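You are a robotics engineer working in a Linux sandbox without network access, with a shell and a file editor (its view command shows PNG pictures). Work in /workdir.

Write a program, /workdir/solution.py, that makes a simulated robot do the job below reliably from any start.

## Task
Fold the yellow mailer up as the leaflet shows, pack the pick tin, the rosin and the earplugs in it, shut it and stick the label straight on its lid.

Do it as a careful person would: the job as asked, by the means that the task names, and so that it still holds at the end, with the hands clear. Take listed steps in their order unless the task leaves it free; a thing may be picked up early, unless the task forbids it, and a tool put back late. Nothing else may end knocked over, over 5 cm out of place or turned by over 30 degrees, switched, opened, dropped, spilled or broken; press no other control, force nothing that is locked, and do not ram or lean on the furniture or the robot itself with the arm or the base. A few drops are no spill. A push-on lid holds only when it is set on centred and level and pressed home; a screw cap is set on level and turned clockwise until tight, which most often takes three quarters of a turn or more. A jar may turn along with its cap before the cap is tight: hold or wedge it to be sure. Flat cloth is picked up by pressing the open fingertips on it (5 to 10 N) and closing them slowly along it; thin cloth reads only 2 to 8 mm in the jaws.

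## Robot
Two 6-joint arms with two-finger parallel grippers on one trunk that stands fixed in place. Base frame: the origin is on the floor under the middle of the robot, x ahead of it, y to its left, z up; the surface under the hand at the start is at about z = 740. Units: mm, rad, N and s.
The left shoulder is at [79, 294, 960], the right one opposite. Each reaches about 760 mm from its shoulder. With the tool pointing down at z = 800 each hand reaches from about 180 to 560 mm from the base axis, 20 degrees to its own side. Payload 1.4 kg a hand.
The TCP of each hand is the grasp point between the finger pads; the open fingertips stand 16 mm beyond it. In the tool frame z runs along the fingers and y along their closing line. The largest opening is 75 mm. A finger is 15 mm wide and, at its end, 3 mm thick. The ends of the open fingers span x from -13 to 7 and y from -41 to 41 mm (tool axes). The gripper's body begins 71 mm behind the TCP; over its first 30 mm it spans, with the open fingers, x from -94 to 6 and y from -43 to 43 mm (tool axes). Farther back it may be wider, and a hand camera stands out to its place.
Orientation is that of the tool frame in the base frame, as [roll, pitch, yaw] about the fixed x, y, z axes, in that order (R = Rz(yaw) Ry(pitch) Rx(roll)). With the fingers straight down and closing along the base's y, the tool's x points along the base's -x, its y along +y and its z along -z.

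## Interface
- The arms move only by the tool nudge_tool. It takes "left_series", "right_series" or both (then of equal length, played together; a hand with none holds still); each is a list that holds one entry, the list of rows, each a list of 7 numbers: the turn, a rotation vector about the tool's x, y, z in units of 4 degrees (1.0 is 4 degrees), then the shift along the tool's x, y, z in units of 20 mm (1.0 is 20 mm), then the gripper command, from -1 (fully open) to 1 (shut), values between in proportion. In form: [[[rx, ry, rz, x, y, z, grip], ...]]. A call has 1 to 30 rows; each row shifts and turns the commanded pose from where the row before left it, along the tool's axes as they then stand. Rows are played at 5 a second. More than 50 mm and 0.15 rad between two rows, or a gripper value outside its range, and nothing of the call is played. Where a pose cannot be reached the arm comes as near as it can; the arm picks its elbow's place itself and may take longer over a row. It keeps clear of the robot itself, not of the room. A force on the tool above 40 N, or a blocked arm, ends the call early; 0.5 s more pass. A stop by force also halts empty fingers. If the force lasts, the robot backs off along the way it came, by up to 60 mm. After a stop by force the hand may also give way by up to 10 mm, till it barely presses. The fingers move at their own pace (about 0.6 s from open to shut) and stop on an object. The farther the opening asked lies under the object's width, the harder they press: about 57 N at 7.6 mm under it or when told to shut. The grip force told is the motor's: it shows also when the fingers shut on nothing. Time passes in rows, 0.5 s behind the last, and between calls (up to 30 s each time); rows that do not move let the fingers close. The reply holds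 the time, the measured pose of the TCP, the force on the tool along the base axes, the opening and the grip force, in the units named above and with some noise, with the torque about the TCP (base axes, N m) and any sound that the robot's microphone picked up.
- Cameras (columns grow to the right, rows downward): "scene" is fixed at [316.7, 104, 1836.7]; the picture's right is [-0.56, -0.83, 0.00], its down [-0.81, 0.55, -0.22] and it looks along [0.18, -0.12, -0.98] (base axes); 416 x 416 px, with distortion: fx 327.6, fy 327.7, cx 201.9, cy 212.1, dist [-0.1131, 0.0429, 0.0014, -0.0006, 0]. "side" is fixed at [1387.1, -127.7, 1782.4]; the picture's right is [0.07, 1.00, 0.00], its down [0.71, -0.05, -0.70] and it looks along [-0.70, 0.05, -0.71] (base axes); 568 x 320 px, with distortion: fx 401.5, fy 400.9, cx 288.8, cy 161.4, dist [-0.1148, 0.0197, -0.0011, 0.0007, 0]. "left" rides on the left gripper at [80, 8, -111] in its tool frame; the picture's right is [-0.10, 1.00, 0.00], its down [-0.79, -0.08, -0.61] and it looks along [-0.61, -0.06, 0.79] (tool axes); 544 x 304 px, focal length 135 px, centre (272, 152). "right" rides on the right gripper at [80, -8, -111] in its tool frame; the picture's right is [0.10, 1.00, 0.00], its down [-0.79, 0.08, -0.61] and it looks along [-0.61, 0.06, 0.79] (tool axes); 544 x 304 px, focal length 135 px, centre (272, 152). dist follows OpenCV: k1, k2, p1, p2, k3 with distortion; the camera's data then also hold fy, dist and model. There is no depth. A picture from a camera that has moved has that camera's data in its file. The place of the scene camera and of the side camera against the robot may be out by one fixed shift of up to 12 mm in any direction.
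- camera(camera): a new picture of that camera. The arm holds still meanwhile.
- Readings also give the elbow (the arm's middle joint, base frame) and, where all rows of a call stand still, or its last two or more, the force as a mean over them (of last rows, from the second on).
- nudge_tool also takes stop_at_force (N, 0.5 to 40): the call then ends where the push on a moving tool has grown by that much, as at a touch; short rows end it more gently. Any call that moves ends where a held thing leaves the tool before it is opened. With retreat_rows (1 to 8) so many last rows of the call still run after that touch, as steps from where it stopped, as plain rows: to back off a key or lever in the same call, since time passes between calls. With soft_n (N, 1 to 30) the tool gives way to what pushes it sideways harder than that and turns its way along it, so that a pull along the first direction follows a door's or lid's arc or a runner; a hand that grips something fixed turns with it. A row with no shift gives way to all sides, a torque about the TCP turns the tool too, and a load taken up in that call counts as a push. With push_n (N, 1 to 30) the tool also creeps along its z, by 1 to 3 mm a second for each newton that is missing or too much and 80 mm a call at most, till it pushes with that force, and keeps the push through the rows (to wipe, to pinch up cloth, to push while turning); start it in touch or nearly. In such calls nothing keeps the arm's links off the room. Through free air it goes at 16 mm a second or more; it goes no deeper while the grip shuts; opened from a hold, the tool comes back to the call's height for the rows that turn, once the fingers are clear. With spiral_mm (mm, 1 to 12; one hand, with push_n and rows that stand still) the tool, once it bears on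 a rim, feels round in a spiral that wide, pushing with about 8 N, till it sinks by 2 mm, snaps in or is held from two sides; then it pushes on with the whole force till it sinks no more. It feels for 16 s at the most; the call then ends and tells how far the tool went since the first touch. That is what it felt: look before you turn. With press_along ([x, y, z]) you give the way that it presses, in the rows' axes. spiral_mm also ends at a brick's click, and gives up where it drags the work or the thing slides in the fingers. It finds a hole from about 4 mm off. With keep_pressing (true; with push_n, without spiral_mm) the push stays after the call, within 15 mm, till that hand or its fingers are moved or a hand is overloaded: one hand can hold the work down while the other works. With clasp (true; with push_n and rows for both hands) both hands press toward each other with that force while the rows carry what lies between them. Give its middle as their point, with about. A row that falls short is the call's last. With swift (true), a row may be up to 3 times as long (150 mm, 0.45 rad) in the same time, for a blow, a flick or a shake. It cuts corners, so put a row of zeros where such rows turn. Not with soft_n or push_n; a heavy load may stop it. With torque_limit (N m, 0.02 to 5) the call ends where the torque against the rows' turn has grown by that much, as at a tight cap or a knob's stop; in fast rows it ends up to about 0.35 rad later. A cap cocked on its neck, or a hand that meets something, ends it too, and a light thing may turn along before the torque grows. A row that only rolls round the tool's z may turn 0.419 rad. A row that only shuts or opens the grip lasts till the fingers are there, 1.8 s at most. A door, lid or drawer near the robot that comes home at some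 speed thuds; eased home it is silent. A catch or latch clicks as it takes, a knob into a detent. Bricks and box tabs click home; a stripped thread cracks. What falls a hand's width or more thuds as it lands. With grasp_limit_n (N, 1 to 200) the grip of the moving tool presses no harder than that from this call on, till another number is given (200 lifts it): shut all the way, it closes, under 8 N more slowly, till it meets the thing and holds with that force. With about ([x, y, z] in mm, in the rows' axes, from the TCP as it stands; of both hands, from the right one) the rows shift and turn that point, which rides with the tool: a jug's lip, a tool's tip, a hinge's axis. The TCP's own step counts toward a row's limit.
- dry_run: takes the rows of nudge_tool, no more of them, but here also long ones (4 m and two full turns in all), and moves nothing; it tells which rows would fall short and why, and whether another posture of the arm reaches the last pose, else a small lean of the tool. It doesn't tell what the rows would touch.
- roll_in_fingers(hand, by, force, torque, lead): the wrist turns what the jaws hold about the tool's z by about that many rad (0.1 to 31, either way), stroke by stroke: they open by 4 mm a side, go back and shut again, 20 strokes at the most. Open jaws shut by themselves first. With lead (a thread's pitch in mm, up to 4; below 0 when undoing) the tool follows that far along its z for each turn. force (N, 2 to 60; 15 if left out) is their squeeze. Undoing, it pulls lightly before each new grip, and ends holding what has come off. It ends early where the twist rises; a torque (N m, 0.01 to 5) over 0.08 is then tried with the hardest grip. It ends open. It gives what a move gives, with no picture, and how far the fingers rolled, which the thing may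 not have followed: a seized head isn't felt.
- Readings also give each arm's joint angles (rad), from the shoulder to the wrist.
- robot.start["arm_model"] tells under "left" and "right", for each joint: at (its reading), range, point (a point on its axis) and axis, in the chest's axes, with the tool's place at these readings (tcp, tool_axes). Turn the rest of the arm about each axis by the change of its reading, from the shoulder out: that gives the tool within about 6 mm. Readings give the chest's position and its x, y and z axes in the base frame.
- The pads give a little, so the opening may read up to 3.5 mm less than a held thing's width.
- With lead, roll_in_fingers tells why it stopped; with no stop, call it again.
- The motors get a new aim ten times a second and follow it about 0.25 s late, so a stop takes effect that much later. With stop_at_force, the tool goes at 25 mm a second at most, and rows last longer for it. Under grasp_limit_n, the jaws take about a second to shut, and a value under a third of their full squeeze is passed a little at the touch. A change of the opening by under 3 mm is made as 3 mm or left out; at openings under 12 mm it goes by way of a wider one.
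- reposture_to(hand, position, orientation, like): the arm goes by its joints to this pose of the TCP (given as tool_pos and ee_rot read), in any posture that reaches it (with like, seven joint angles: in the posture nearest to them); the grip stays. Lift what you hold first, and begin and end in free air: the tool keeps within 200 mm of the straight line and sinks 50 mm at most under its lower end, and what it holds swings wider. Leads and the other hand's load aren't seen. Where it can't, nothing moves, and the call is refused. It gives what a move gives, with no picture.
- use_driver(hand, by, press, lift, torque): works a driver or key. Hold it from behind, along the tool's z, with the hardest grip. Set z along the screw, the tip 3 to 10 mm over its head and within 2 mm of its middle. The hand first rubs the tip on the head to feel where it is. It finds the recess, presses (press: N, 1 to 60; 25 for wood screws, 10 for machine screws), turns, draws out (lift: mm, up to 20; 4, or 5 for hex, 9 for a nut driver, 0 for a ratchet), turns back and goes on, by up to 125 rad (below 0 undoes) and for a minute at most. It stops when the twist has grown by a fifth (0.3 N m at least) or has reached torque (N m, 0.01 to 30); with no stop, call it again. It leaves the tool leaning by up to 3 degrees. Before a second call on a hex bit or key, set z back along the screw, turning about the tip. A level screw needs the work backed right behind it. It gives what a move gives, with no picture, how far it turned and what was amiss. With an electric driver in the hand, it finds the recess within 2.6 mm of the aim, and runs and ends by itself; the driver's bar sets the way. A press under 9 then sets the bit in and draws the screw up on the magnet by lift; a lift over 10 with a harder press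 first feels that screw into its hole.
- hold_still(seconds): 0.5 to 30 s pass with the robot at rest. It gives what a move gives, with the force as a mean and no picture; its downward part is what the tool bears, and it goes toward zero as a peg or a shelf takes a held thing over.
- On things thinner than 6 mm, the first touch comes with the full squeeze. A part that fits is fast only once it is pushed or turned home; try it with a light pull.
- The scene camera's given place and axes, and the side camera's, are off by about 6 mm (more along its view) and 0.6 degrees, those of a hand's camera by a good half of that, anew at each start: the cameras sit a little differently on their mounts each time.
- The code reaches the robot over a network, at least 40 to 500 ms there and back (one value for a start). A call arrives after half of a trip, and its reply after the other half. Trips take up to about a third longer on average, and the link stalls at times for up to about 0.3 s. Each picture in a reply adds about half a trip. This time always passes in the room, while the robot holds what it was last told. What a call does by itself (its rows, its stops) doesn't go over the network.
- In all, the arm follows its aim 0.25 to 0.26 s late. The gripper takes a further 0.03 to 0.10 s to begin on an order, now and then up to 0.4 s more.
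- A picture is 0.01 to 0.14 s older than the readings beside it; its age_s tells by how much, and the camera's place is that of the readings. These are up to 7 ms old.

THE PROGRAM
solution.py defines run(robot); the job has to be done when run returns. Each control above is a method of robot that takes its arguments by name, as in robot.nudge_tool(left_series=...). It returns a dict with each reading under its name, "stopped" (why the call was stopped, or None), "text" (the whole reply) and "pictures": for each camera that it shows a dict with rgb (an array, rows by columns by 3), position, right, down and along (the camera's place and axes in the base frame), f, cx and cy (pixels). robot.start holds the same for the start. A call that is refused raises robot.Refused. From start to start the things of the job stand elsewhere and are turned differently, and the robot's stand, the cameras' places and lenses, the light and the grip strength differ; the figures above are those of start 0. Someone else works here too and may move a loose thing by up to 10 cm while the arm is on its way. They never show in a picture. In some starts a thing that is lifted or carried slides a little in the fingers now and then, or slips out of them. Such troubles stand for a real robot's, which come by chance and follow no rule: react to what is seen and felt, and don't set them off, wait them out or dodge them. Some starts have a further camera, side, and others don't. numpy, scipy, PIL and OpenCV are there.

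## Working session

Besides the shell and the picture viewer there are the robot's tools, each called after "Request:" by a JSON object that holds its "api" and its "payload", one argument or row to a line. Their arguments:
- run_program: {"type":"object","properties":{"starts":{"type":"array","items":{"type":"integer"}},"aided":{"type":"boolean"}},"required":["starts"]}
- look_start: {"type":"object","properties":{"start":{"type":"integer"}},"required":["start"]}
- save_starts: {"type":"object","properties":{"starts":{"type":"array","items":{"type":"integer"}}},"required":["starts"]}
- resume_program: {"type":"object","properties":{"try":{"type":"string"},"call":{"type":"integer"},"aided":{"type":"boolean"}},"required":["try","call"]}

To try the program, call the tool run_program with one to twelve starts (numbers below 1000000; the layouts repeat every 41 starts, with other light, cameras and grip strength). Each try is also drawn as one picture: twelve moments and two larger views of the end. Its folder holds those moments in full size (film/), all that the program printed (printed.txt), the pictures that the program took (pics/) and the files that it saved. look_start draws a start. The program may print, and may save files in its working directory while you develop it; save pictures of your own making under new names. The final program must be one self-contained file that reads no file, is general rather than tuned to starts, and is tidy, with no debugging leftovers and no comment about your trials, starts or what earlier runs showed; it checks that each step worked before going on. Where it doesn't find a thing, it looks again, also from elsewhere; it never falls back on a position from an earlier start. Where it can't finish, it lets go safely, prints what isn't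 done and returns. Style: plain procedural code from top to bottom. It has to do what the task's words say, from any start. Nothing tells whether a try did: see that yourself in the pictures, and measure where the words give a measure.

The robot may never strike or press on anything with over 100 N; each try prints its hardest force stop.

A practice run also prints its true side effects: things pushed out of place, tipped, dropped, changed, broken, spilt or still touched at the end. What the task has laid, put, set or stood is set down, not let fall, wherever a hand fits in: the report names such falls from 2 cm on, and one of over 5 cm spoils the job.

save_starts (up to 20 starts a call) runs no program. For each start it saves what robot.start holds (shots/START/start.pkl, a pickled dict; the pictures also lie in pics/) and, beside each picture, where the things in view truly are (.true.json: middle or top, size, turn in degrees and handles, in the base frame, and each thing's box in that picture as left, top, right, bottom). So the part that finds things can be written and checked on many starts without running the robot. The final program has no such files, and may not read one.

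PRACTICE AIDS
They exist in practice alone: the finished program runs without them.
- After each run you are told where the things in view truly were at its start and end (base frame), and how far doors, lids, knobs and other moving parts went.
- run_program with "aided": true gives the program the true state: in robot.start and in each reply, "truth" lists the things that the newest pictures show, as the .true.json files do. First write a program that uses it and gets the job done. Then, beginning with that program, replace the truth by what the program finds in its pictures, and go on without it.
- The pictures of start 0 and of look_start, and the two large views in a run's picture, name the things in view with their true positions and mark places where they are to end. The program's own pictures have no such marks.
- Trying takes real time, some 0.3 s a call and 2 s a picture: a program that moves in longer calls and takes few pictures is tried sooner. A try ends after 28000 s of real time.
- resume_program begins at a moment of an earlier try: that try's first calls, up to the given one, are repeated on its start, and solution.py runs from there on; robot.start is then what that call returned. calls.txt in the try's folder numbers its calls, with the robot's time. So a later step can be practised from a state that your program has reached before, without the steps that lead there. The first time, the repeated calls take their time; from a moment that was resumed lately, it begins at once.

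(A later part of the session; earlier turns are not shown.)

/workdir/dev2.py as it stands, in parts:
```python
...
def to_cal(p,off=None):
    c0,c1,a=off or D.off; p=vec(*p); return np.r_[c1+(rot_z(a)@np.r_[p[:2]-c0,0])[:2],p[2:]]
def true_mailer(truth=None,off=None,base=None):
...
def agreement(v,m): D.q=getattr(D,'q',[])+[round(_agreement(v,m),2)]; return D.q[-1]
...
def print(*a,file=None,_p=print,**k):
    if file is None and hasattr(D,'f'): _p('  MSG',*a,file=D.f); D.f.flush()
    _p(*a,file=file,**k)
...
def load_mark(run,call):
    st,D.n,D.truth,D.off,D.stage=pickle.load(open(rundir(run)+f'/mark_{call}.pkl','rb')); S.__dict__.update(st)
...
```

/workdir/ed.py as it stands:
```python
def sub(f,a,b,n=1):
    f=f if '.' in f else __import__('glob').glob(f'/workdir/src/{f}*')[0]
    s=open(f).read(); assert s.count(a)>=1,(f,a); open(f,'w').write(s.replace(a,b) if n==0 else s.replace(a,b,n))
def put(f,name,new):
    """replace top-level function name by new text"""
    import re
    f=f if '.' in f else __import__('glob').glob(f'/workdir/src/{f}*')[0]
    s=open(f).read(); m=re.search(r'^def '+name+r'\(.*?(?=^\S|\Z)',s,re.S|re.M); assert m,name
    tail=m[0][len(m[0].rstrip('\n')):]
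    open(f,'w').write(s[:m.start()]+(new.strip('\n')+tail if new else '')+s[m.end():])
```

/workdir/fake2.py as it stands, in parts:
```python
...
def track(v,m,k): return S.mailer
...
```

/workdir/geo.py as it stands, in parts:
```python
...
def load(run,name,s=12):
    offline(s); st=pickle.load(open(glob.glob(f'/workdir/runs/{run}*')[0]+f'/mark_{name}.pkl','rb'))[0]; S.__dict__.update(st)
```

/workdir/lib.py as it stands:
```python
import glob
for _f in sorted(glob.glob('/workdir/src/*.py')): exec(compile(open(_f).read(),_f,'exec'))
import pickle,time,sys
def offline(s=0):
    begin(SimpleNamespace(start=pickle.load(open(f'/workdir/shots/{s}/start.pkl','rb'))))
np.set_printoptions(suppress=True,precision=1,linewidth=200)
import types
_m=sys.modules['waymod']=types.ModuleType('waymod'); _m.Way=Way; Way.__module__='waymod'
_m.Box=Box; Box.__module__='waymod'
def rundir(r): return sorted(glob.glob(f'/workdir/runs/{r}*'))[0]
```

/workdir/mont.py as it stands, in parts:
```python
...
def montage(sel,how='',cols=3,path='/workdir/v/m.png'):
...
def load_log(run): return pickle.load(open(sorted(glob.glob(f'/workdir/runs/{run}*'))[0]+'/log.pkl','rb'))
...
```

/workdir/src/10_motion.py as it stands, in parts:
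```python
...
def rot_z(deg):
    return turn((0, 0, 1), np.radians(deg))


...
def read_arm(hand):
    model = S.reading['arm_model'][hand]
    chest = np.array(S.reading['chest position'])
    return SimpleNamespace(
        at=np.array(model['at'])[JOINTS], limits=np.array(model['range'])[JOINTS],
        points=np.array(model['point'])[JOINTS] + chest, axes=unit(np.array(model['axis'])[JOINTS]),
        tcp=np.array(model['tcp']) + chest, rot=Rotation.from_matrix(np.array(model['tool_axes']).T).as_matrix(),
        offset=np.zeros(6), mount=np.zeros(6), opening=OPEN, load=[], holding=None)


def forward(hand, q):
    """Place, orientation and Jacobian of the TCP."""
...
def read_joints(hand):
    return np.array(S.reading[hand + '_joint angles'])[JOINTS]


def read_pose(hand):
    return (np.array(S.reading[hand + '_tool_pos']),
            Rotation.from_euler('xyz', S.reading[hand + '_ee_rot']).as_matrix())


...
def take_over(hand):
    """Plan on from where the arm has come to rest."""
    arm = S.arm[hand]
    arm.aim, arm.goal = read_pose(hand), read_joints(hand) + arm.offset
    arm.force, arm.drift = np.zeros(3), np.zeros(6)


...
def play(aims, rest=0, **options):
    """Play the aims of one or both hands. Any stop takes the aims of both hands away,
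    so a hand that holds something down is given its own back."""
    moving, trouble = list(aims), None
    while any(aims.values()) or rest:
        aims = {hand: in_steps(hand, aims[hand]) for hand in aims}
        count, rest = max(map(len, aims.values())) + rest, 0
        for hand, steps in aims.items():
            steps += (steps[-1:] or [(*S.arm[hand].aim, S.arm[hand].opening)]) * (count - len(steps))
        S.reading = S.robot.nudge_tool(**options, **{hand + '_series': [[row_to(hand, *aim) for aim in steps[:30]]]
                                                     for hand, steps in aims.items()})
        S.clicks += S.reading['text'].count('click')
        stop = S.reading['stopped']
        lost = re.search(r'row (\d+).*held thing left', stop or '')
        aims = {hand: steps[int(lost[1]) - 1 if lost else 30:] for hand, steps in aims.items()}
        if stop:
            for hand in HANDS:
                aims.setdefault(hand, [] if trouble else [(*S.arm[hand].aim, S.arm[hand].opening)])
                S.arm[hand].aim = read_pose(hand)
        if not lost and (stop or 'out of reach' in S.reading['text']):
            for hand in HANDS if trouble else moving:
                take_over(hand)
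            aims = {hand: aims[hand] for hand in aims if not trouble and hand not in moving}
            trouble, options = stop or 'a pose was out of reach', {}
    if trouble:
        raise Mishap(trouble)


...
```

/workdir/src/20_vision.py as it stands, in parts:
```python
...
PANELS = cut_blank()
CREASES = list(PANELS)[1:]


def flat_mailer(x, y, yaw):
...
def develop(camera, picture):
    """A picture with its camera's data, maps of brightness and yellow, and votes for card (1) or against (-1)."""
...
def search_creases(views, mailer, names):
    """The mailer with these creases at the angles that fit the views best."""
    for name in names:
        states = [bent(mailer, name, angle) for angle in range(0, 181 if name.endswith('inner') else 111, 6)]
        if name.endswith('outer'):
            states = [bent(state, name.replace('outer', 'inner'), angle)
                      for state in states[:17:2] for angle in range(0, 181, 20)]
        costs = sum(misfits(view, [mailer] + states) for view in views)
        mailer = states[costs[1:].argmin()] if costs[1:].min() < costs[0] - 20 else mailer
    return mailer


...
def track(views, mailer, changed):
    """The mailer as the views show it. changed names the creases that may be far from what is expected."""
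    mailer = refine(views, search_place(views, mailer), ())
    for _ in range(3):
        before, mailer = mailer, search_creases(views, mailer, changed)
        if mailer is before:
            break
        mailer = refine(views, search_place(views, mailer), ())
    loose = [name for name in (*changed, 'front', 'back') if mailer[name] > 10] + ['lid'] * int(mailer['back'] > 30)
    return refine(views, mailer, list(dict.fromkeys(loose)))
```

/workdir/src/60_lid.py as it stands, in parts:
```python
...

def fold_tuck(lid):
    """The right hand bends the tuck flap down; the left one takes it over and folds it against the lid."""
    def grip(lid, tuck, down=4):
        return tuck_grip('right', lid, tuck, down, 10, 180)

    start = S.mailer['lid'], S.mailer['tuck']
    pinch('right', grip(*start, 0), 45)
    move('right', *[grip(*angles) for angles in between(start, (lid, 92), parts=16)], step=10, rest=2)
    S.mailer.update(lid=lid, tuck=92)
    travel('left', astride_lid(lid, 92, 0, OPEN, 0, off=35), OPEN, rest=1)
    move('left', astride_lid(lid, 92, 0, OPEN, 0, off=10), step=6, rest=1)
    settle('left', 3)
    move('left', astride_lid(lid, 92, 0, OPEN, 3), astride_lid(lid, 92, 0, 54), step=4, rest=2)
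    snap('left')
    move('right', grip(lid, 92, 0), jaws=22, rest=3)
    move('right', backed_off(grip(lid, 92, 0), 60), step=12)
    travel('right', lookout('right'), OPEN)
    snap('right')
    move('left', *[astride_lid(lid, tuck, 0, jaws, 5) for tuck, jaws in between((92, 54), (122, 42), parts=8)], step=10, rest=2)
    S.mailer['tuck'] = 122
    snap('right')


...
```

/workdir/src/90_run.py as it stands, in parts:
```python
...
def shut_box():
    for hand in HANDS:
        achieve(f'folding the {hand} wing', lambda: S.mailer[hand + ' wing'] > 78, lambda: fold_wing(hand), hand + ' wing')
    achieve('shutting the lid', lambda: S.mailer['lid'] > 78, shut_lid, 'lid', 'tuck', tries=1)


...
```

```bash
cd /workdir; cat > t.py <<'EOF'
exec(open('/workdir/dev2.py').read())
for d in sorted(glob.glob('runs/084_*')):
    T,S.arm=pickle.load(open(d+'/trace.pkl','rb')); out=[]
    for e in T:
        if e['st'].endswith(('roll_side:372','roll_side:374')):
            m=e['m']; h='left' if m['right outer']<20 else 'right'; R=rot_z(-m['yaw']); dd=e[h]; t,r,_=forward(h,dd['q']); g,gr,_=forward(h,dd['goal'])
            if e['st'].endswith('372'): out.append(f"\n   {h[0]} w{m['front']:.0f},{m['back']:.0f}")
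            out.append(f"ears{m[h+' front ear']:.0f},{m[h+' back ear']:.0f} O{m[h+' outer']:.0f} R{m[h+' rim']:.0f} I{m[h+' inner']:.0f} e{np.round(R@(t+r@TIP-g-gr@TIP)).astype(int).tolist()} F{np.round(-R@dd['f']).astype(int).tolist()} |")
    print(d[9:],*out)
EOF
python t.py
```

```text
start1 
   l w84,77 ears94,92 O91 R2 I47 e[1, 2, 6] F[1, -4, 1] | ears90,90 O90 R23 I124 e[11, -2, 23] F[5, -3, -11] | 
   r w88,88 ears90,90 O90 R2 I56 e[1, -3, 4] F[1, 5, 0] | ears90,90 O90 R20 I137 e[10, 0, 15] F[2, 3, -7] | ears90,90 O90 R20 I136 e[9, 1, 13] F[2, 4, -7] |
start12 
   l w79,80 ears102,104 O92 R2 I48 e[1, 2, 3] F[0, -5, 1] | ears90,90 O90 R26 I126 e[16, 1, 20] F[4, -4, -11] | ears90,90 O90 R27 I126 e[16, -1, 18] F[3, -5, -9] | 
   r w88,88 ears90,90 O90 R2 I58 e[3, -3, 2] F[2, 6, -1] | ears90,90 O90 R18 I138 e[10, 1, 14] F[2, 3, -8] |
start14 
   l w83,79 ears90,90 O90 R2 I50 e[3, 0, 5] F[1, -4, 1] | ears90,90 O90 R25 I126 e[15, -4, 22] F[3, -3, -9] | ears90,90 O90 R26 I126 e[14, -6, 19] F[2, -3, -7] | 
   r w88,88 ears90,90 O90 R8 I52 e[3, -5, 2] F[1, 5, 0] | ears90,90 O90 R22 I136 e[12, -3, 12] F[1, 3, -7] | ears90,90 O90 R22 I136 e[11, 0, 12] F[0, 4, -6] |
start19 
   l w84,80 ears96,93 O91 R3 I56 e[0, 5, 0] F[0, -5, 1] | ears90,90 O90 R31 I126 e[12, 4, 14] F[4, -3, -10] | ears90,90 O90 R31 I125 e[12, 1, 13] F[2, -4, -7] | 
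   l w84,81 ears90,90 O90 R42 I69 e[-7, 4, -2] F[-1, -2, 0] | ears90,92 O90 R59 I106 e[1, 3, 1] F[0, -1, -3] | 
   r w88,88 ears90,90 O90 R3 I60 e[0, -3, 1] F[1, 6, -1] | ears90,90 O90 R16 I138 e[9, 2, 14] F[2, 3, -9] |
start22 
   l w80,82 ears95,96 O91 R2 I50 e[6, 1, 6] F[1, -4, 0] | ears90,90 O90 R28 I124 e[18, 2, 23] F[4, -4, -11] | ears90,90 O90 R27 I126 e[18, -2, 18] F[1, -3, -7] | 
   r w88,88 ears90,90 O90 R2 I57 e[3, -4, 4] F[2, 5, -1] | ears90,90 O90 R15 I139 e[13, 1, 15] F[2, 3, -8] |
start26 
   l w85,81 ears91,90 O90 R3 I54 e[0, 2, 2] F[0, -5, 1] | ears90,90 O90 R27 I129 e[15, 1, 18] F[4, -3, -10] | ears90,90 O90 R28 I128 e[14, -2, 15] F[2, -3, -8] | 
   r w88,88 ears90,91 O90 R4 I69 e[2, -3, 2] F[2, 6, -2] | ears90,90 O90 R18 I137 e[8, 4, 17] F[1, 4, -7] |
start29 
   l w80,78 ears101,99 O92 R2 I47 e[3, 0, 5] F[1, -4, 0] | ears90,90 O90 R18 I126 e[19, -3, 30] F[6, -5, -15] | ears90,90 O90 R20 I126 e[19, -5, 28] F[4, -6, -12] | 
   r w88,88 ears91,90 O90 R2 I56 e[3, -5, 3] F[2, 6, -1] | ears90,90 O90 R19 I137 e[11, -3, 17] F[0, 0, 0] | ears90,90 O90 R20 I136 e[11, -1, 16] F[3, 3, -9] |
start3 
   l w80,80 ears94,94 O91 R11 I46 e[1, 3, 2] F[1, -4, 0] | ears90,90 O90 R29 I126 e[11, -2, 14] F[2, -4, -9] | 
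   l w83,83 ears90,90 O90 R70 I109 e[0, 2, -3] F[1, -4, -1] | ears90,90 O90 R59 I103 e[4, -1, 6] F[0, -2, -3] | 
   r w88,88 ears90,90 O90 R4 I61 e[3, -5, 2] F[0, 5, 0] | ears90,90 O90 R30 I132 e[10, -3, 9] F[3, 4, -8] | ears90,90 O90 R28 I133 e[9, 0, 9] F[-2, 4, -2] |
start33 
   l w84,79 ears93,92 O91 R2 I49 e[2, 1, 6] F[2, -5, 0] | ears90,90 O90 R29 I125 e[14, -2, 19] F[5, -4, -12] | ears90,90 O90 R29 I125 e[13, -4, 18] F[3, -3, -7] | 
   r w88,88 ears90,90 O90 R4 I64 e[3, -3, 2] F[2, 6, 0] | ears90,90 O90 R24 I135 e[11, -1, 14] F[0, 0, 0] | ears90,90 O90 R22 I136 e[10, 2, 12] F[2, 4, -7] |
start36 
   l w79,78 ears103,102 O93 R2 I47 e[4, 1, 5] F[1, -4, 0] | ears90,90 O90 R13 I127 e[20, -2, 33] F[-1, 0, -2] | ears90,90 O90 R17 I127 e[21, -4, 29] F[4, -5, -12] | 
   r w88,88 ears90,90 O90 R4 I51 e[2, -3, 2] F[2, 5, 0] | ears90,90 O90 R16 I138 e[11, -2, 15] F[-2, 0, 0] | ears90,90 O90 R16 I138 e[11, 1, 13] F[1, 4, -7] |
start5 
   l w83,78 ears97,94 O91 R2 I47 e[2, 3, 6] F[2, -5, 0] | ears90,90 O90 R25 I126 e[14, 2, 22] F[7, -5, -12] | ears90,90 O90 R26 I125 e[13, -1, 21] F[2, -4, -9] | 
   l w83,82 ears96,95 O91 R40 I72 e[2, 4, 1] F[2, -6, -1] | ears93,93 O91 R56 I104 e[7, 0, 9] F[0, -2, -4] | 
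   r w88,88 ears90,90 O90 R2 I58 e[4, -4, 2] F[2, 5, 0] | ears90,90 O90 R16 I138 e[11, 2, 13] F[2, 4, -7] |
start8 
   l w80,78 ears98,96 O92 R2 I50 e[3, 0, 5] F[1, -4, 0] | ears101,100 O92 R-0 I121 e[19, -15, 40] F[-2, 0, 0] | ears89,89 O88 R6 I120 e[-1, 3, -1] F[0, 0, -1] | 
   l w77,72 ears103,99 O93 R2 I66 e[8, -1, 5] F[1, -4, 0] | ears102,99 O93 R4 I109 e[22, -13, 45] F[-1, 1, -1] | ears98,96 O92 R5 I109 e[0, 0, 0] F[0, 0, -2] | 
   l w68,72 ears102,105 O95 R2 I66 e[6, -2, 13] F[1, -3, 1] | ears107,109 O96 R-0 I116 e[20, -14, 45] F[-1, -2, -1] | ears104,106 O96 R0 I118 e[1, 1, 0] F[0, -2, 0] |
```

```bash
cd /workdir; cat > /tmp/e.py <<'EOF'
exec(open('/workdir/ed.py').read())
sub('10','''    arm.aim, arm.goal = read_pose(hand), read_joints(hand) + arm.offset
    arm.force, arm.drift = np.zeros(3), np.zeros(6)''','''    arm.goal, arm.force, arm.drift = read_joints(hand) + arm.offset, np.zeros(3), np.zeros(6)''')
sub('10','''            for hand in HANDS if trouble else moving:
                take_over(hand)
''','''            for hand in HANDS if trouble else moving:
                S.arm[hand].aim = read_pose(hand)
                take_over(hand)
''')
sub('10',"        offset=np.zeros(6), mount=np.zeros(6), opening","        aim=read_pose(hand), offset=np.zeros(6), mount=np.zeros(6), opening")
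sub('20',"for angle in range(0, 181 if name.endswith('inner') else 111, 6)]","for angle in range(*SWINGS.get(name.split()[-1], (0, 111)), 6)]")
sub('20',"CREASES = list(PANELS)[1:]\n","CREASES = list(PANELS)[1:]\nSWINGS = {'inner': (0, 181), 'wing': (-24, 111), 'tuck': (0, 151)}     # others swing from 0 to 110\n")
sub('20',"if mailer[name] > 10] + ['lid']","if abs(mailer[name]) > 10] + ['lid']")
EOF
python /tmp/e.py
cat > t.py <<'EOF'
import sys; sys.argv=['x']
exec(open('mont.py').read())
for d in sorted(glob.glob('runs/084_*')):
    out=[]
    for e in load_log(d[5:]):
        if e['by'] in('fold_tuck','shut_lid') and e['cam']=='right':
            S.reading=e['reading']; S.arm=e['arm']; v=[develop(e['cam'],e['pic'])]; t=true_mailer(e['truth'],e['off'],e['mailer']); m0=dict(e['mailer'])
            if e['by']=='shut_lid': m0['lid']=66
            m=track(v,m0,('lid','tuck'))
            out.append(f"\n   {t['lid']:.0f},{t['tuck']:.0f} -> "+' '.join(f"{k}{m[k]-t[k]:+.0f}" for k in('x','y','yaw','back','lid','tuck'))+f" q{agreement(v,m):.2f}")
    print(d[9:],*[o.replace('\n','|') for o in out])
EOF
python t.py
```

```text
start1
start12 |   24,78 -> x+2 y+0 yaw-0 back+2 lid-2 tuck+44 q0.78 |   36,92 -> x+2 y+0 yaw-0 back+3 lid-4 tuck+40 q0.83 |   80,67 -> x-1 y-0 yaw+1 back-0 lid+2 tuck+1 q0.85 |   80,53 -> x+0 y-0 yaw+0 back+0 lid+2 tuck+1 q0.85
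start14 |   19,89 -> x+2 y+5 yaw+0 back+2 lid-6 tuck+69 q0.84 |   18,124 -> x+1 y+4 yaw+1 back+2 lid-3 tuck-71 q0.87 |   50,140 -> x+1 y+4 yaw+0 back-2 lid+1 tuck-140 q0.83 |   59,107 -> x+0 y+4 yaw+1 back+0 lid-0 tuck+2 q0.88
start19 |   18,90 -> x-0 y+0 yaw-0 back+1 lid-1 tuck+47 q0.78 |   19,124 -> x+1 y+2 yaw-1 back+0 lid+0 tuck-78 q0.73 |   62,129 -> x-2 y+2 yaw+0 back-1 lid+2 tuck+9 q0.79 |   65,106 -> x-1 y+3 yaw-0 back+0 lid+1 tuck+14 q0.75
start22 |   15,92 -> x+1 y+1 yaw+0 back+1 lid-1 tuck+45 q0.84 |   21,123 -> x+2 y+2 yaw+0 back-0 lid-0 tuck-85 q0.86 |   70,118 -> x+2 y+1 yaw-0 back-1 lid+2 tuck+22 q0.84 |   74,102 -> x+2 y+1 yaw+0 back-0 lid+1 tuck+12 q0.83
start26 |   25,80 -> x+2 y-2 yaw-0 back+2 lid-1 tuck+25 q0.83 |   32,105 -> x+2 y-2 yaw-0 back+4 lid-4 tuck+46 q0.83 |   75,102 -> x+2 y-1 yaw+0 back+1 lid+0 tuck+25 q0.85 |   83,96 -> x+2 y-1 yaw-0 back+1 lid+26 tuck+26 q0.88
start29
start3 |   35,61 -> x+2 y+3 yaw-3 back-3 lid+1 tuck+17 q0.77 |   56,43 -> x+2 y+2 yaw-0 back+2 lid-2 tuck+2 q0.65 |   86,45 -> x+1 y+2 yaw+1 back-2 lid+3 tuck-5 q0.81 |   85,42 -> x+2 y+2 yaw+1 back-0 lid+2 tuck-3 q0.86
start33 |   19,88 -> x+4 y+2 yaw-0 back+1 lid-2 tuck+49 q0.75 |   16,131 -> x+4 y+2 yaw-0 back+1 lid-2 tuck-83 q0.81 |   41,143 -> x+2 y+2 yaw+0 back-2 lid+1 tuck-17 q0.75 |   50,104 -> x+2 y+2 yaw+0 back-1 lid+1 tuck-2 q0.76
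start36 |   13,91 -> x-2 y-0 yaw+0 back+1 lid-1 tuck+45 q0.77 |   17,123 -> x-2 y+0 yaw+0 back+0 lid-1 tuck+28 q0.81 |   70,121 -> x-2 y-0 yaw+1 back+0 lid+0 tuck-19 q0.82 |   74,102 -> x-2 y+0 yaw+0 back-0 lid+1 tuck+19 q0.84
start5 |   13,90 -> x+1 y+0 yaw+0 back+0 lid+1 tuck+31 q0.76 |   16,117 -> x+1 y+0 yaw+0 back+0 lid-0 tuck+36 q0.78 |   62,120 -> x+1 y+1 yaw+0 back-0 lid+1 tuck+1 q0.80 |   62,106 -> x-0 y+1 yaw+0 back-1 lid+2 tuck+11 q0.81
start8
```

```bash
cd /workdir; cat > t.py <<'EOF'
exec(open('/workdir/dev2.py').read())
for d in sorted(glob.glob('runs/08[14]_*')):
    T,S.arm=pickle.load(open(d+'/trace.pkl','rb')); out=[]; last={}
    for i,e in enumerate(T):
        for k,t in e['things'].items():
            if k in last and np.hypot(*(vec(*t['centre'])-last[k]['centre'])[:2])>15 and t['centre'][2]<750 and last[k]['centre'][2]<750:
                sts={x['st'] for x in T if last[k]['n']<=x['n']<=t['n']}
                if not any('push_item' in s for s in sts): out.append(f"\n   {k} {last[k]['n']}->{t['n']} {last[k]['centre'][:2]}->{t['centre'][:2]} {e['st'][:70]}")
            last[k]=t
    print(d[5:],*out,end='; ')
EOF
python t.py
```

```text
081_start0; 081_start1; 081_start10; 081_start12; 081_start14; 081_start18; 081_start19; 081_start2; 081_start26; 081_start3; 081_start5; 081_start7; 084_start1; 084_start12; 084_start14; 084_start19; 084_start22; 084_start26; 084_start29; 084_start3; 084_start33; 084_start36; 084_start5; 084_start8; 
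```

```bash
cd /workdir; cat > t.py <<'EOF'
exec(open('/workdir/dev2.py').read())
for d in sorted(glob.glob('runs/08[14]_*')):
    T,S.arm=pickle.load(open(d+'/trace.pkl','rb')); out=[]; last={}
    for i,e in enumerate(T):
        for k,t in e['things'].items():
            if k in last and np.hypot(*(vec(*t['centre'])-last[k]['centre'])[:2])>12 and t['centre'][2]<750 and last[k]['centre'][2]<750:
                tips=[forward('left',x['left']['q'])[0] for x in T if last[k]['n']-1<=x['n']<=t['n']]
                near=min(np.linalg.norm(p-c) for p in tips for c in (last[k]['centre'],t['centre']))
                if near>30: out.append(f"\n   {k} {last[k]['n']}->{t['n']} {last[k]['centre'][:2]}->{t['centre'][:2]} near {near:.0f} {e['st'][:70]}")
            last[k]=t
    print(d[5:],*out,end='; ')
T,S.arm=pickle.load(open('runs/084_start8/trace.pkl','rb')); p=None
for e in T:
    t=e['things'].get('earplugs')
    if t and t['centre']!=p: print(e['n'],t['centre'],e['st'][:60]); p=t['centre']
EOF
python t.py; grep -a -c . runs/084_start8/calls.txt; head -5 runs/084_start8/calls.txt | cut -c1-200
```

```text
081_start0; 081_start1; 081_start10 
   rosin 54->56 [422.0, 276.0]->[469.0, 232.0] near 58 make_room:43>push_item:18>hold:47>press:40>travel:123; 081_start12; 081_start14 
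   rosin 54->56 [525.0, 276.0]->[509.0, 280.0] near 60 make_room:43>push_item:18>hold:47>press:40>travel:123 
   rosin 56->57 [509.0, 280.0]->[456.0, 293.0] near 38 make_room:43>push_item:18>hold:47>press:42>together:34; 081_start18; 081_start19; 081_start2; 081_start26 
   pick tin 63->64 [375.0, 455.0]->[340.0, 456.0] near 30 make_room:43>push_item:21; 081_start3 
   pick tin 52->54 [383.0, 191.0]->[329.0, 228.0] near 58 make_room:43>push_item:18>hold:47>press:40>travel:123 
   pick tin 54->55 [329.0, 228.0]->[313.0, 239.0] near 69 make_room:43>push_item:18>hold:47>press:42>together:34; 081_start5; 081_start7; 084_start1; 084_start12; 084_start14; 084_start19; 084_start22 
   pick tin 80->82 [314.0, 307.0]->[305.0, 287.0] near 58 make_room:43>push_item:18>hold:47>press:40>travel:123 
   pick tin 82->83 [305.0, 287.0]->[280.0, 234.0] near 38 make_room:43>push_item:18>hold:47>press:42>together:34; 084_start26; 084_start29; 084_start3; 084_start33 
   pick tin 54->56 [346.0, 303.0]->[328.0, 245.0] near 59 make_room:43>push_item:18>hold:47>press:40>travel:123; 084_start36; 084_start5; 084_start8 
   earplugs 73->75 [483.0, 216.0]->[473.0, 283.0] near 59 make_room:43>push_item:18>hold:47>press:40>travel:123 
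   earplugs 77->78 [472.0, 287.0]->[473.0, 412.0] near 48 make_room:43>push_item:21; 1 [483.0, 216.0, 748.0] survey:27
75 [473.0, 283.0, 749.0] make_room:43>push_item:18>hold:47>press:40>travel:123
76 [472.0, 287.0, 748.0] make_room:43>push_item:18>hold:47>press:42>together:34
78 [473.0, 412.0, 748.0] make_room:43>push_item:21
524
1 2.5 s nudge_tool
2 2.7 s camera
3 5.9 s nudge_tool
4 6.2 s camera
5 9.1 s nudge_tool
```

```bash
cd /workdir; cat > t.py <<'EOF'
import sys; sys.argv=['x']
exec(open('mont.py').read())
sel=[]
for s in (36,5,22):
    L=[e for e in load_log(f'084_start{s}') if e['by'] in('peel_label','label_box','lay_label')]; print([(e['n'],e['by']) for e in L]); sel+=L[:3]
    T,S.arm=pickle.load(open(f'runs/084_start{s}/trace.pkl','rb'))
    for e in T:
        if 'peel_label:2' in e['st'] or 'peel_label:1' in e['st']:
            if 'seek' in e['st']: continue
            d=e['right']; t,r,_=forward('right',d['q']); g,gr,_=forward('right',d['goal']); l=e['things']['label']
            print('  ',e['n'],e['st'][-25:],'e',t-g,'F',d['f'],'o',d['o'],l['centre'],l['yaw'],l.get('tilt'))
montage(sel)
EOF
python t.py
```

```text
[(721, 'peel_label'), (729, 'label_box'), (734, 'lay_label'), (736, 'lay_label')]
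   720 peel_label:20>travel:123 e [-2.1  0.3  5.3] F [1.7, -1.9, 0.1] o 34.5 [391.0, -503.0, 815.0] -99.0 0
   722 peel_label:22 e [-10.4  -0.   15.9] F [-16.9, 4.5, 18.0] o 34.5 [391.0, -503.0, 815.0] -99.0 0
   723 peel_label:23 e [-0.5  0.7 -0.8] F [-2.3, 0.7, 1.3] o 34.5 [395.0, -503.0, 807.0] -99.0 1
   724 peel_label:24 e [-0.4 -1.3  7.3] F [-1.2, -0.9, -1.0] o 34.5 [380.0, -498.0, 814.0] -95.0 1
   725 peel_label:25 e [ 1.1 -0.9  7.5] F [-1.1, 0.5, 1.1] o 34.5 [380.0, -498.0, 814.0] -95.0 1
   726 peel_label:25 e [-1.2 -0.  -0.7] F [0.0, -0.1, 0.8] o 34.5 [380.0, -498.0, 814.0] -95.0 1
   727 peel_label:26 e [-4.5  3.7 -1.9] F [1.34, -1.02, -0.47] o 0.0 [380.0, -498.0, 814.0] -95.0 1
   728 peel_label:28 e [-2.2 -1.2  7.6] F [-0.6, -1.2, -1.0] o 0.0 [380.0, -498.0, 814.0] -95.0 1
[(840, 'peel_label'), (849, 'label_box'), (853, 'lay_label'), (855, 'lay_label')]
   839 peel_label:20>travel:123 e [-1.8 -0.1  2.7] F [0.5, -1.4, -0.6] o 33.7 [372.0, -469.0, 815.0] -77.0 0
   841 peel_label:22 e [-2.2  0.7 -0.3] F [-0.3, -0.2, 0.8] o 33.7 [372.0, -469.0, 815.0] -77.0 0
   842 peel_label:23 e [ 0.1 -1.   0.6] F [-0.1, 1.7, -0.1] o 33.7 [372.0, -469.0, 815.0] -77.0 0
   843 peel_label:24 e [-1.4 -2.4  3.6] F [0.1, -0.6, -1.0] o 33.7 [377.0, -468.0, 827.0] -77.0 0
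   844 peel_label:25 e [-1.2  0.8  1.5] F [-0.7, -0.8, 1.7] o 33.7 [377.0, -468.0, 827.0] -77.0 0
   845 peel_label:25 e [-1.2 -1.9 -0.6] F [-0.8, 0.1, 1.2] o 33.7 [377.0, -468.0, 827.0] -77.0 0
   846 peel_label:25 e [-1.6  0.1  2.8] F [0.8, -1.4, -0.9] o 33.7 [377.0, -468.0, 827.0] -77.0 0
   847 peel_label:26 e [-2.7 -0.2 -0.1] F [-0.22, 0.2, 1.35] o 0.3 [377.0, -468.0, 827.0] -78.0 1
   848 peel_label:28 e [-1.8 -1.2  3.8] F [0.0, -0.6, -1.7] o 0.3 [386.0, -469.0, 896.0] -78.0 54
[(682, 'peel_label'), (693, 'label_box'), (699, 'lay_label'), (701, 'lay_label')]
   681 peel_label:20>travel:123 e [ 0.4 -2.  -0.7] F [0.4, 0.1, 1.0] o 34.3 [388.0, -455.0, 815.0] -80.0 0
   683 peel_label:22 e [-2.9  1.2 -1.9] F [-1.4, 0.8, 1.5] o 34.4 [388.0, -455.0, 815.0] -80.0 0
   684 peel_label:23 e [ 1.9  0.8 -0.3] F [-0.6, -0.3, -0.6] o 34.3 [388.0, -455.0, 815.0] -80.0 0
   685 peel_label:23 e [-1.  -1.1 -1.5] F [0.3, -1.4, -1.2] o 34.3 [388.0, -455.0, 815.0] -80.0 0
   686 peel_label:23 e [0.3 0.1 0.2] F [0.9, -0.4, -0.4] o 34.3 [388.0, -455.0, 815.0] -80.0 0
   687 peel_label:24 e [ 1.2 -1.7 -0.4] F [0.2, 0.1, -0.1] o 34.3 [392.0, -454.0, 826.0] -80.0 0
   688 peel_label:25 e [ 0.9 -2.3  2.2] F [-0.9, 0.1, -0.4] o 34.3 [393.0, -454.0, 827.0] -80.0 0
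   689 peel_label:25 e [-1.6  2.  -2.6] F [-2.7, 1.3, -0.7] o 34.3 [391.0, -454.0, 826.0] -80.0 0
   690 peel_label:25 e [ 2.6 -1.9  2.4] F [-0.8, 1.0, -1.3] o 34.3 [394.0, -454.0, 828.0] -80.0 0
   691 peel_label:26 e [-0.4 -0.1 -2.3] F [0.23, 0.41, 1.37] o 0.3 [392.0, -454.0, 827.0] -80.0 0
   692 peel_label:28 e [ 1.8 -1.5 -0.8] F [-1.0, -0.7, -1.3] o 0.3 [403.0, -455.0, 894.0] -80.0 55
```

View /workdir/v/m.png

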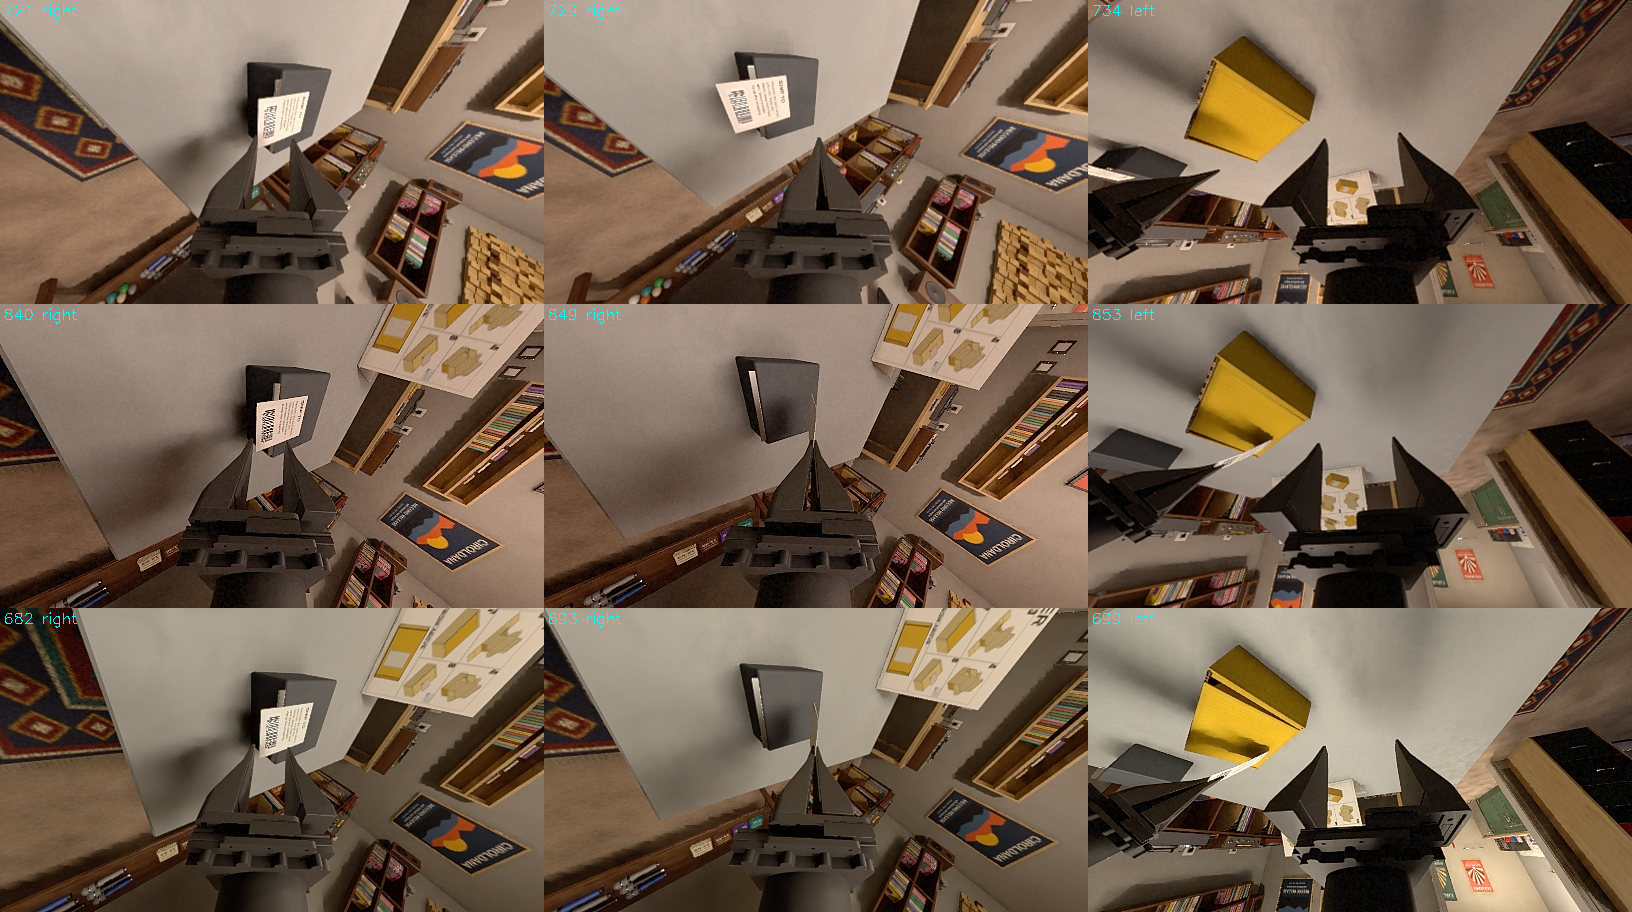

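```bash
cd /workdir; cat > t.py <<'EOF'
exec(open('/workdir/dev2.py').read())
for s in (5,14,19,22,26):
    T,S.arm=pickle.load(open(f'runs/084_start{s}/trace.pkl','rb')); load_mark(f'084_start{s}',int(open(f'runs/084_start{s}/out.txt').read().split('surveyed')[0].split('== ')[-1].split()[0])); T,S.arm=pickle.load(open(f'runs/084_start{s}/trace.pkl','rb'))
    print(s)
    for e in T:
        if ('peel_label:28' in e['st'] or 'lay_label' in e['st']) and 'label' in e['fresh']:
            d=e['right']; t,r,_=forward('right',d['q']); g,gr,_=forward('right',d['goal']); l=e['things']['label']; c=to_cal(l['centre']); m=e['m']; R=rot_z(-m['yaw'])
            ln=int(re.search(r':(\d+)',e['st'])[1])
            if ln in (28,39,40,42,44,46,47,48): print('  ',e['n'],e['st'][:22],'inhand',r.T@(c-t),'e',R@(t-g),'onbox',R@(c-(m['x'],m['y'],TABLE)),'boxerr',R@vec(e['model']['x']-m['x'],e['model']['y']-m['y'],0)) if 'press' not in e['st'] else 0
EOF
python t.py | cut -c1-150
```

```text
5
   848 peel_label:28 inhand [ 2.1 -0.6 44.5] e [-2.1 -0.5  3.8] onbox [-157.  -417.5  156. ] boxerr [ 2.5 -0.4  0. ]
   850 lay_label:40>travel:12 inhand [-1.5 -4.9 44.5] e [-3.5 -2.  -1.9] onbox [ 15.4 -24.1 147. ] boxerr [ 2.5 -0.4  0. ]
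   852 lay_label:42 inhand [-0.6 -5.3 45.3] e [-0.9 -0.2 -0.4] onbox [ 18.7 -21.1 118. ] boxerr [ 2.5 -0.4  0. ]
   854 lay_label:44 inhand [-2.2 22.3 35.7] e [-0.5 -0.9  1.3] onbox [  9.1 -23.8  86. ] boxerr [ 2.5 -0.4  0. ]
   859 lay_label:48 inhand [-1.2 13.3 33.9] e [-3.3 -1.4 -2.6] onbox [  8.2 -24.3  85. ] boxerr [ 3.1 -1.6  0. ]
14
   886 peel_label:28 inhand [-2.3 -3.8 45.3] e [ 0.3 -1.5  5.4] onbox [-130.4 -431.4  155. ] boxerr [3. 2. 0.]
   888 lay_label:40>travel:12 inhand [-3.6 -4.5 46.6] e [ 1.5 -2.4  0.1] onbox [ 23.1 -24.4 148. ] boxerr [3. 2. 0.]
   890 lay_label:42 inhand [-4.3 -4.6 46.7] e [ 0.3 -2.3 -1.7] onbox [ 21.8 -25.  116. ] boxerr [3. 2. 0.]
   891 lay_label:42 inhand [-4.3 -5.5 46.7] e [ 1.  -1.6  1.8] onbox [ 22.1 -24.  119. ] boxerr [3. 2. 0.]
   892 lay_label:42 inhand [-4.8 -4.  45.9] e [ 0.1 -0.1 -0.6] onbox [ 21.5 -22.7 118. ] boxerr [3. 2. 0.]
   894 lay_label:44 inhand [-4.6 21.9 36.6] e [ 3.8 -2.3  3.2] onbox [ 14.2 -25.4  87. ] boxerr [3. 2. 0.]
   899 lay_label:48 inhand [-5.  11.  34.9] e [ 2.9 -2.3  0.4] onbox [ 13.8 -26.3  86. ] boxerr [3.9 1.7 0. ]
19
   785 peel_label:28 inhand [ 1.1  3.  44.4] e [-0.2 -0.5  1.6] onbox [-156.7 -271.2  156. ] boxerr [0.3 1.9 0. ]
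   787 lay_label:40>travel:12 inhand [ 1.1 -1.4 43. ] e [-1.4 -1.6 -1.4] onbox [ 17.  -19.2 151. ] boxerr [0.3 1.9 0. ]
   789 lay_label:42 inhand [ 2.3 -2.3 43.8] e [ 0.8 -0.8 -0.5] onbox [ 19.3 -17.  121. ] boxerr [0.3 1.9 0. ]
   791 lay_label:44 inhand [ 0.5 26.3 34.8] e [-1.  -0.3 -1.5] onbox [  8.5 -18.1  86. ] boxerr [0.3 1.9 0. ]
   796 lay_label:48 inhand [ 1.5 14.2 34.1] e [-0.5 -1.1 -2.1] onbox [  9.4 -18.6  86. ] boxerr [1.2 1.4 0. ]
22
   692 peel_label:28 inhand [ 0.6 -1.1 40.2] e [ 1.  -2.1 -0.8] onbox [-148.5 -393.3  154. ] boxerr [2.9 0.6 0. ]
   694 lay_label:40>travel:12 inhand [ 0.8 -1.5 38.8] e [-2.1 -1.1 -5.1] onbox [ 15.6 -19.6 150. ] boxerr [2.9 0.6 0. ]
   696 lay_label:42 inhand [ 0.3 -3.  40.5] e [-2.5 -0.4 -3.2] onbox [ 15.6 -19.6 120. ] boxerr [2.9 0.6 0. ]
   697 lay_label:42 inhand [ 1.7 -3.7 40.2] e [ 0.4 -0.9  1.7] onbox [ 18.2 -18.6 125. ] boxerr [2.9 0.6 0. ]
   698 lay_label:42 inhand [ 1.4 -2.9 39.3] e [-0.7 -1.  -1.3] onbox [ 16.9 -19.1 123. ] boxerr [2.9 0.6 0. ]
   700 lay_label:44 inhand [-0.1 22.8 32.5] e [3.3 0.5 5.1] onbox [  8.8 -20.8  93. ] boxerr [-0.1 -1.4  0. ]
   705 lay_label:48 inhand [ 0.4 13.5 31.3] e [-0.  -0.3  1.2] onbox [  6.6 -21.   91. ] boxerr [-0.1 -1.4  0. ]
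26
   819 peel_label:28 inhand [ 9.3 -3.  37.5] e [ 1.4 -0.2 -3.7] onbox [ -22.5 -290.2  152. ] boxerr [ 2.  -0.9  0. ]
   821 lay_label:40>travel:12 inhand [ 3.  -7.2 35.2] e [-1.5 -0.9 -4.6] onbox [  9.  -18.4 150. ] boxerr [ 2.  -0.9  0. ]
   823 lay_label:42 inhand [ 2.3 -7.2 36.8] e [-2.2  0.9 -3.3] onbox [  9.3 -17.5 120. ] boxerr [ 2.  -0.9  0. ]
   824 lay_label:42 inhand [ 3.1 -6.9 35.9] e [-0.1  0.5  0.5] onbox [ 11.6 -17.3 125. ] boxerr [ 2.  -0.9  0. ]
   826 lay_label:44 inhand [ 1.8 20.8 25.9] e [-1.7 -1.1 -3.7] onbox [ -0.3 -20.2  87. ] boxerr [ 2.  -0.9  0. ]
   831 lay_label:48 inhand [ 0.7  9.4 26.6] e [-2.3 -0.2 -4.5] onbox [ -0.3 -20.2  86. ] boxerr [ 2.  -0.9  0. ]
```

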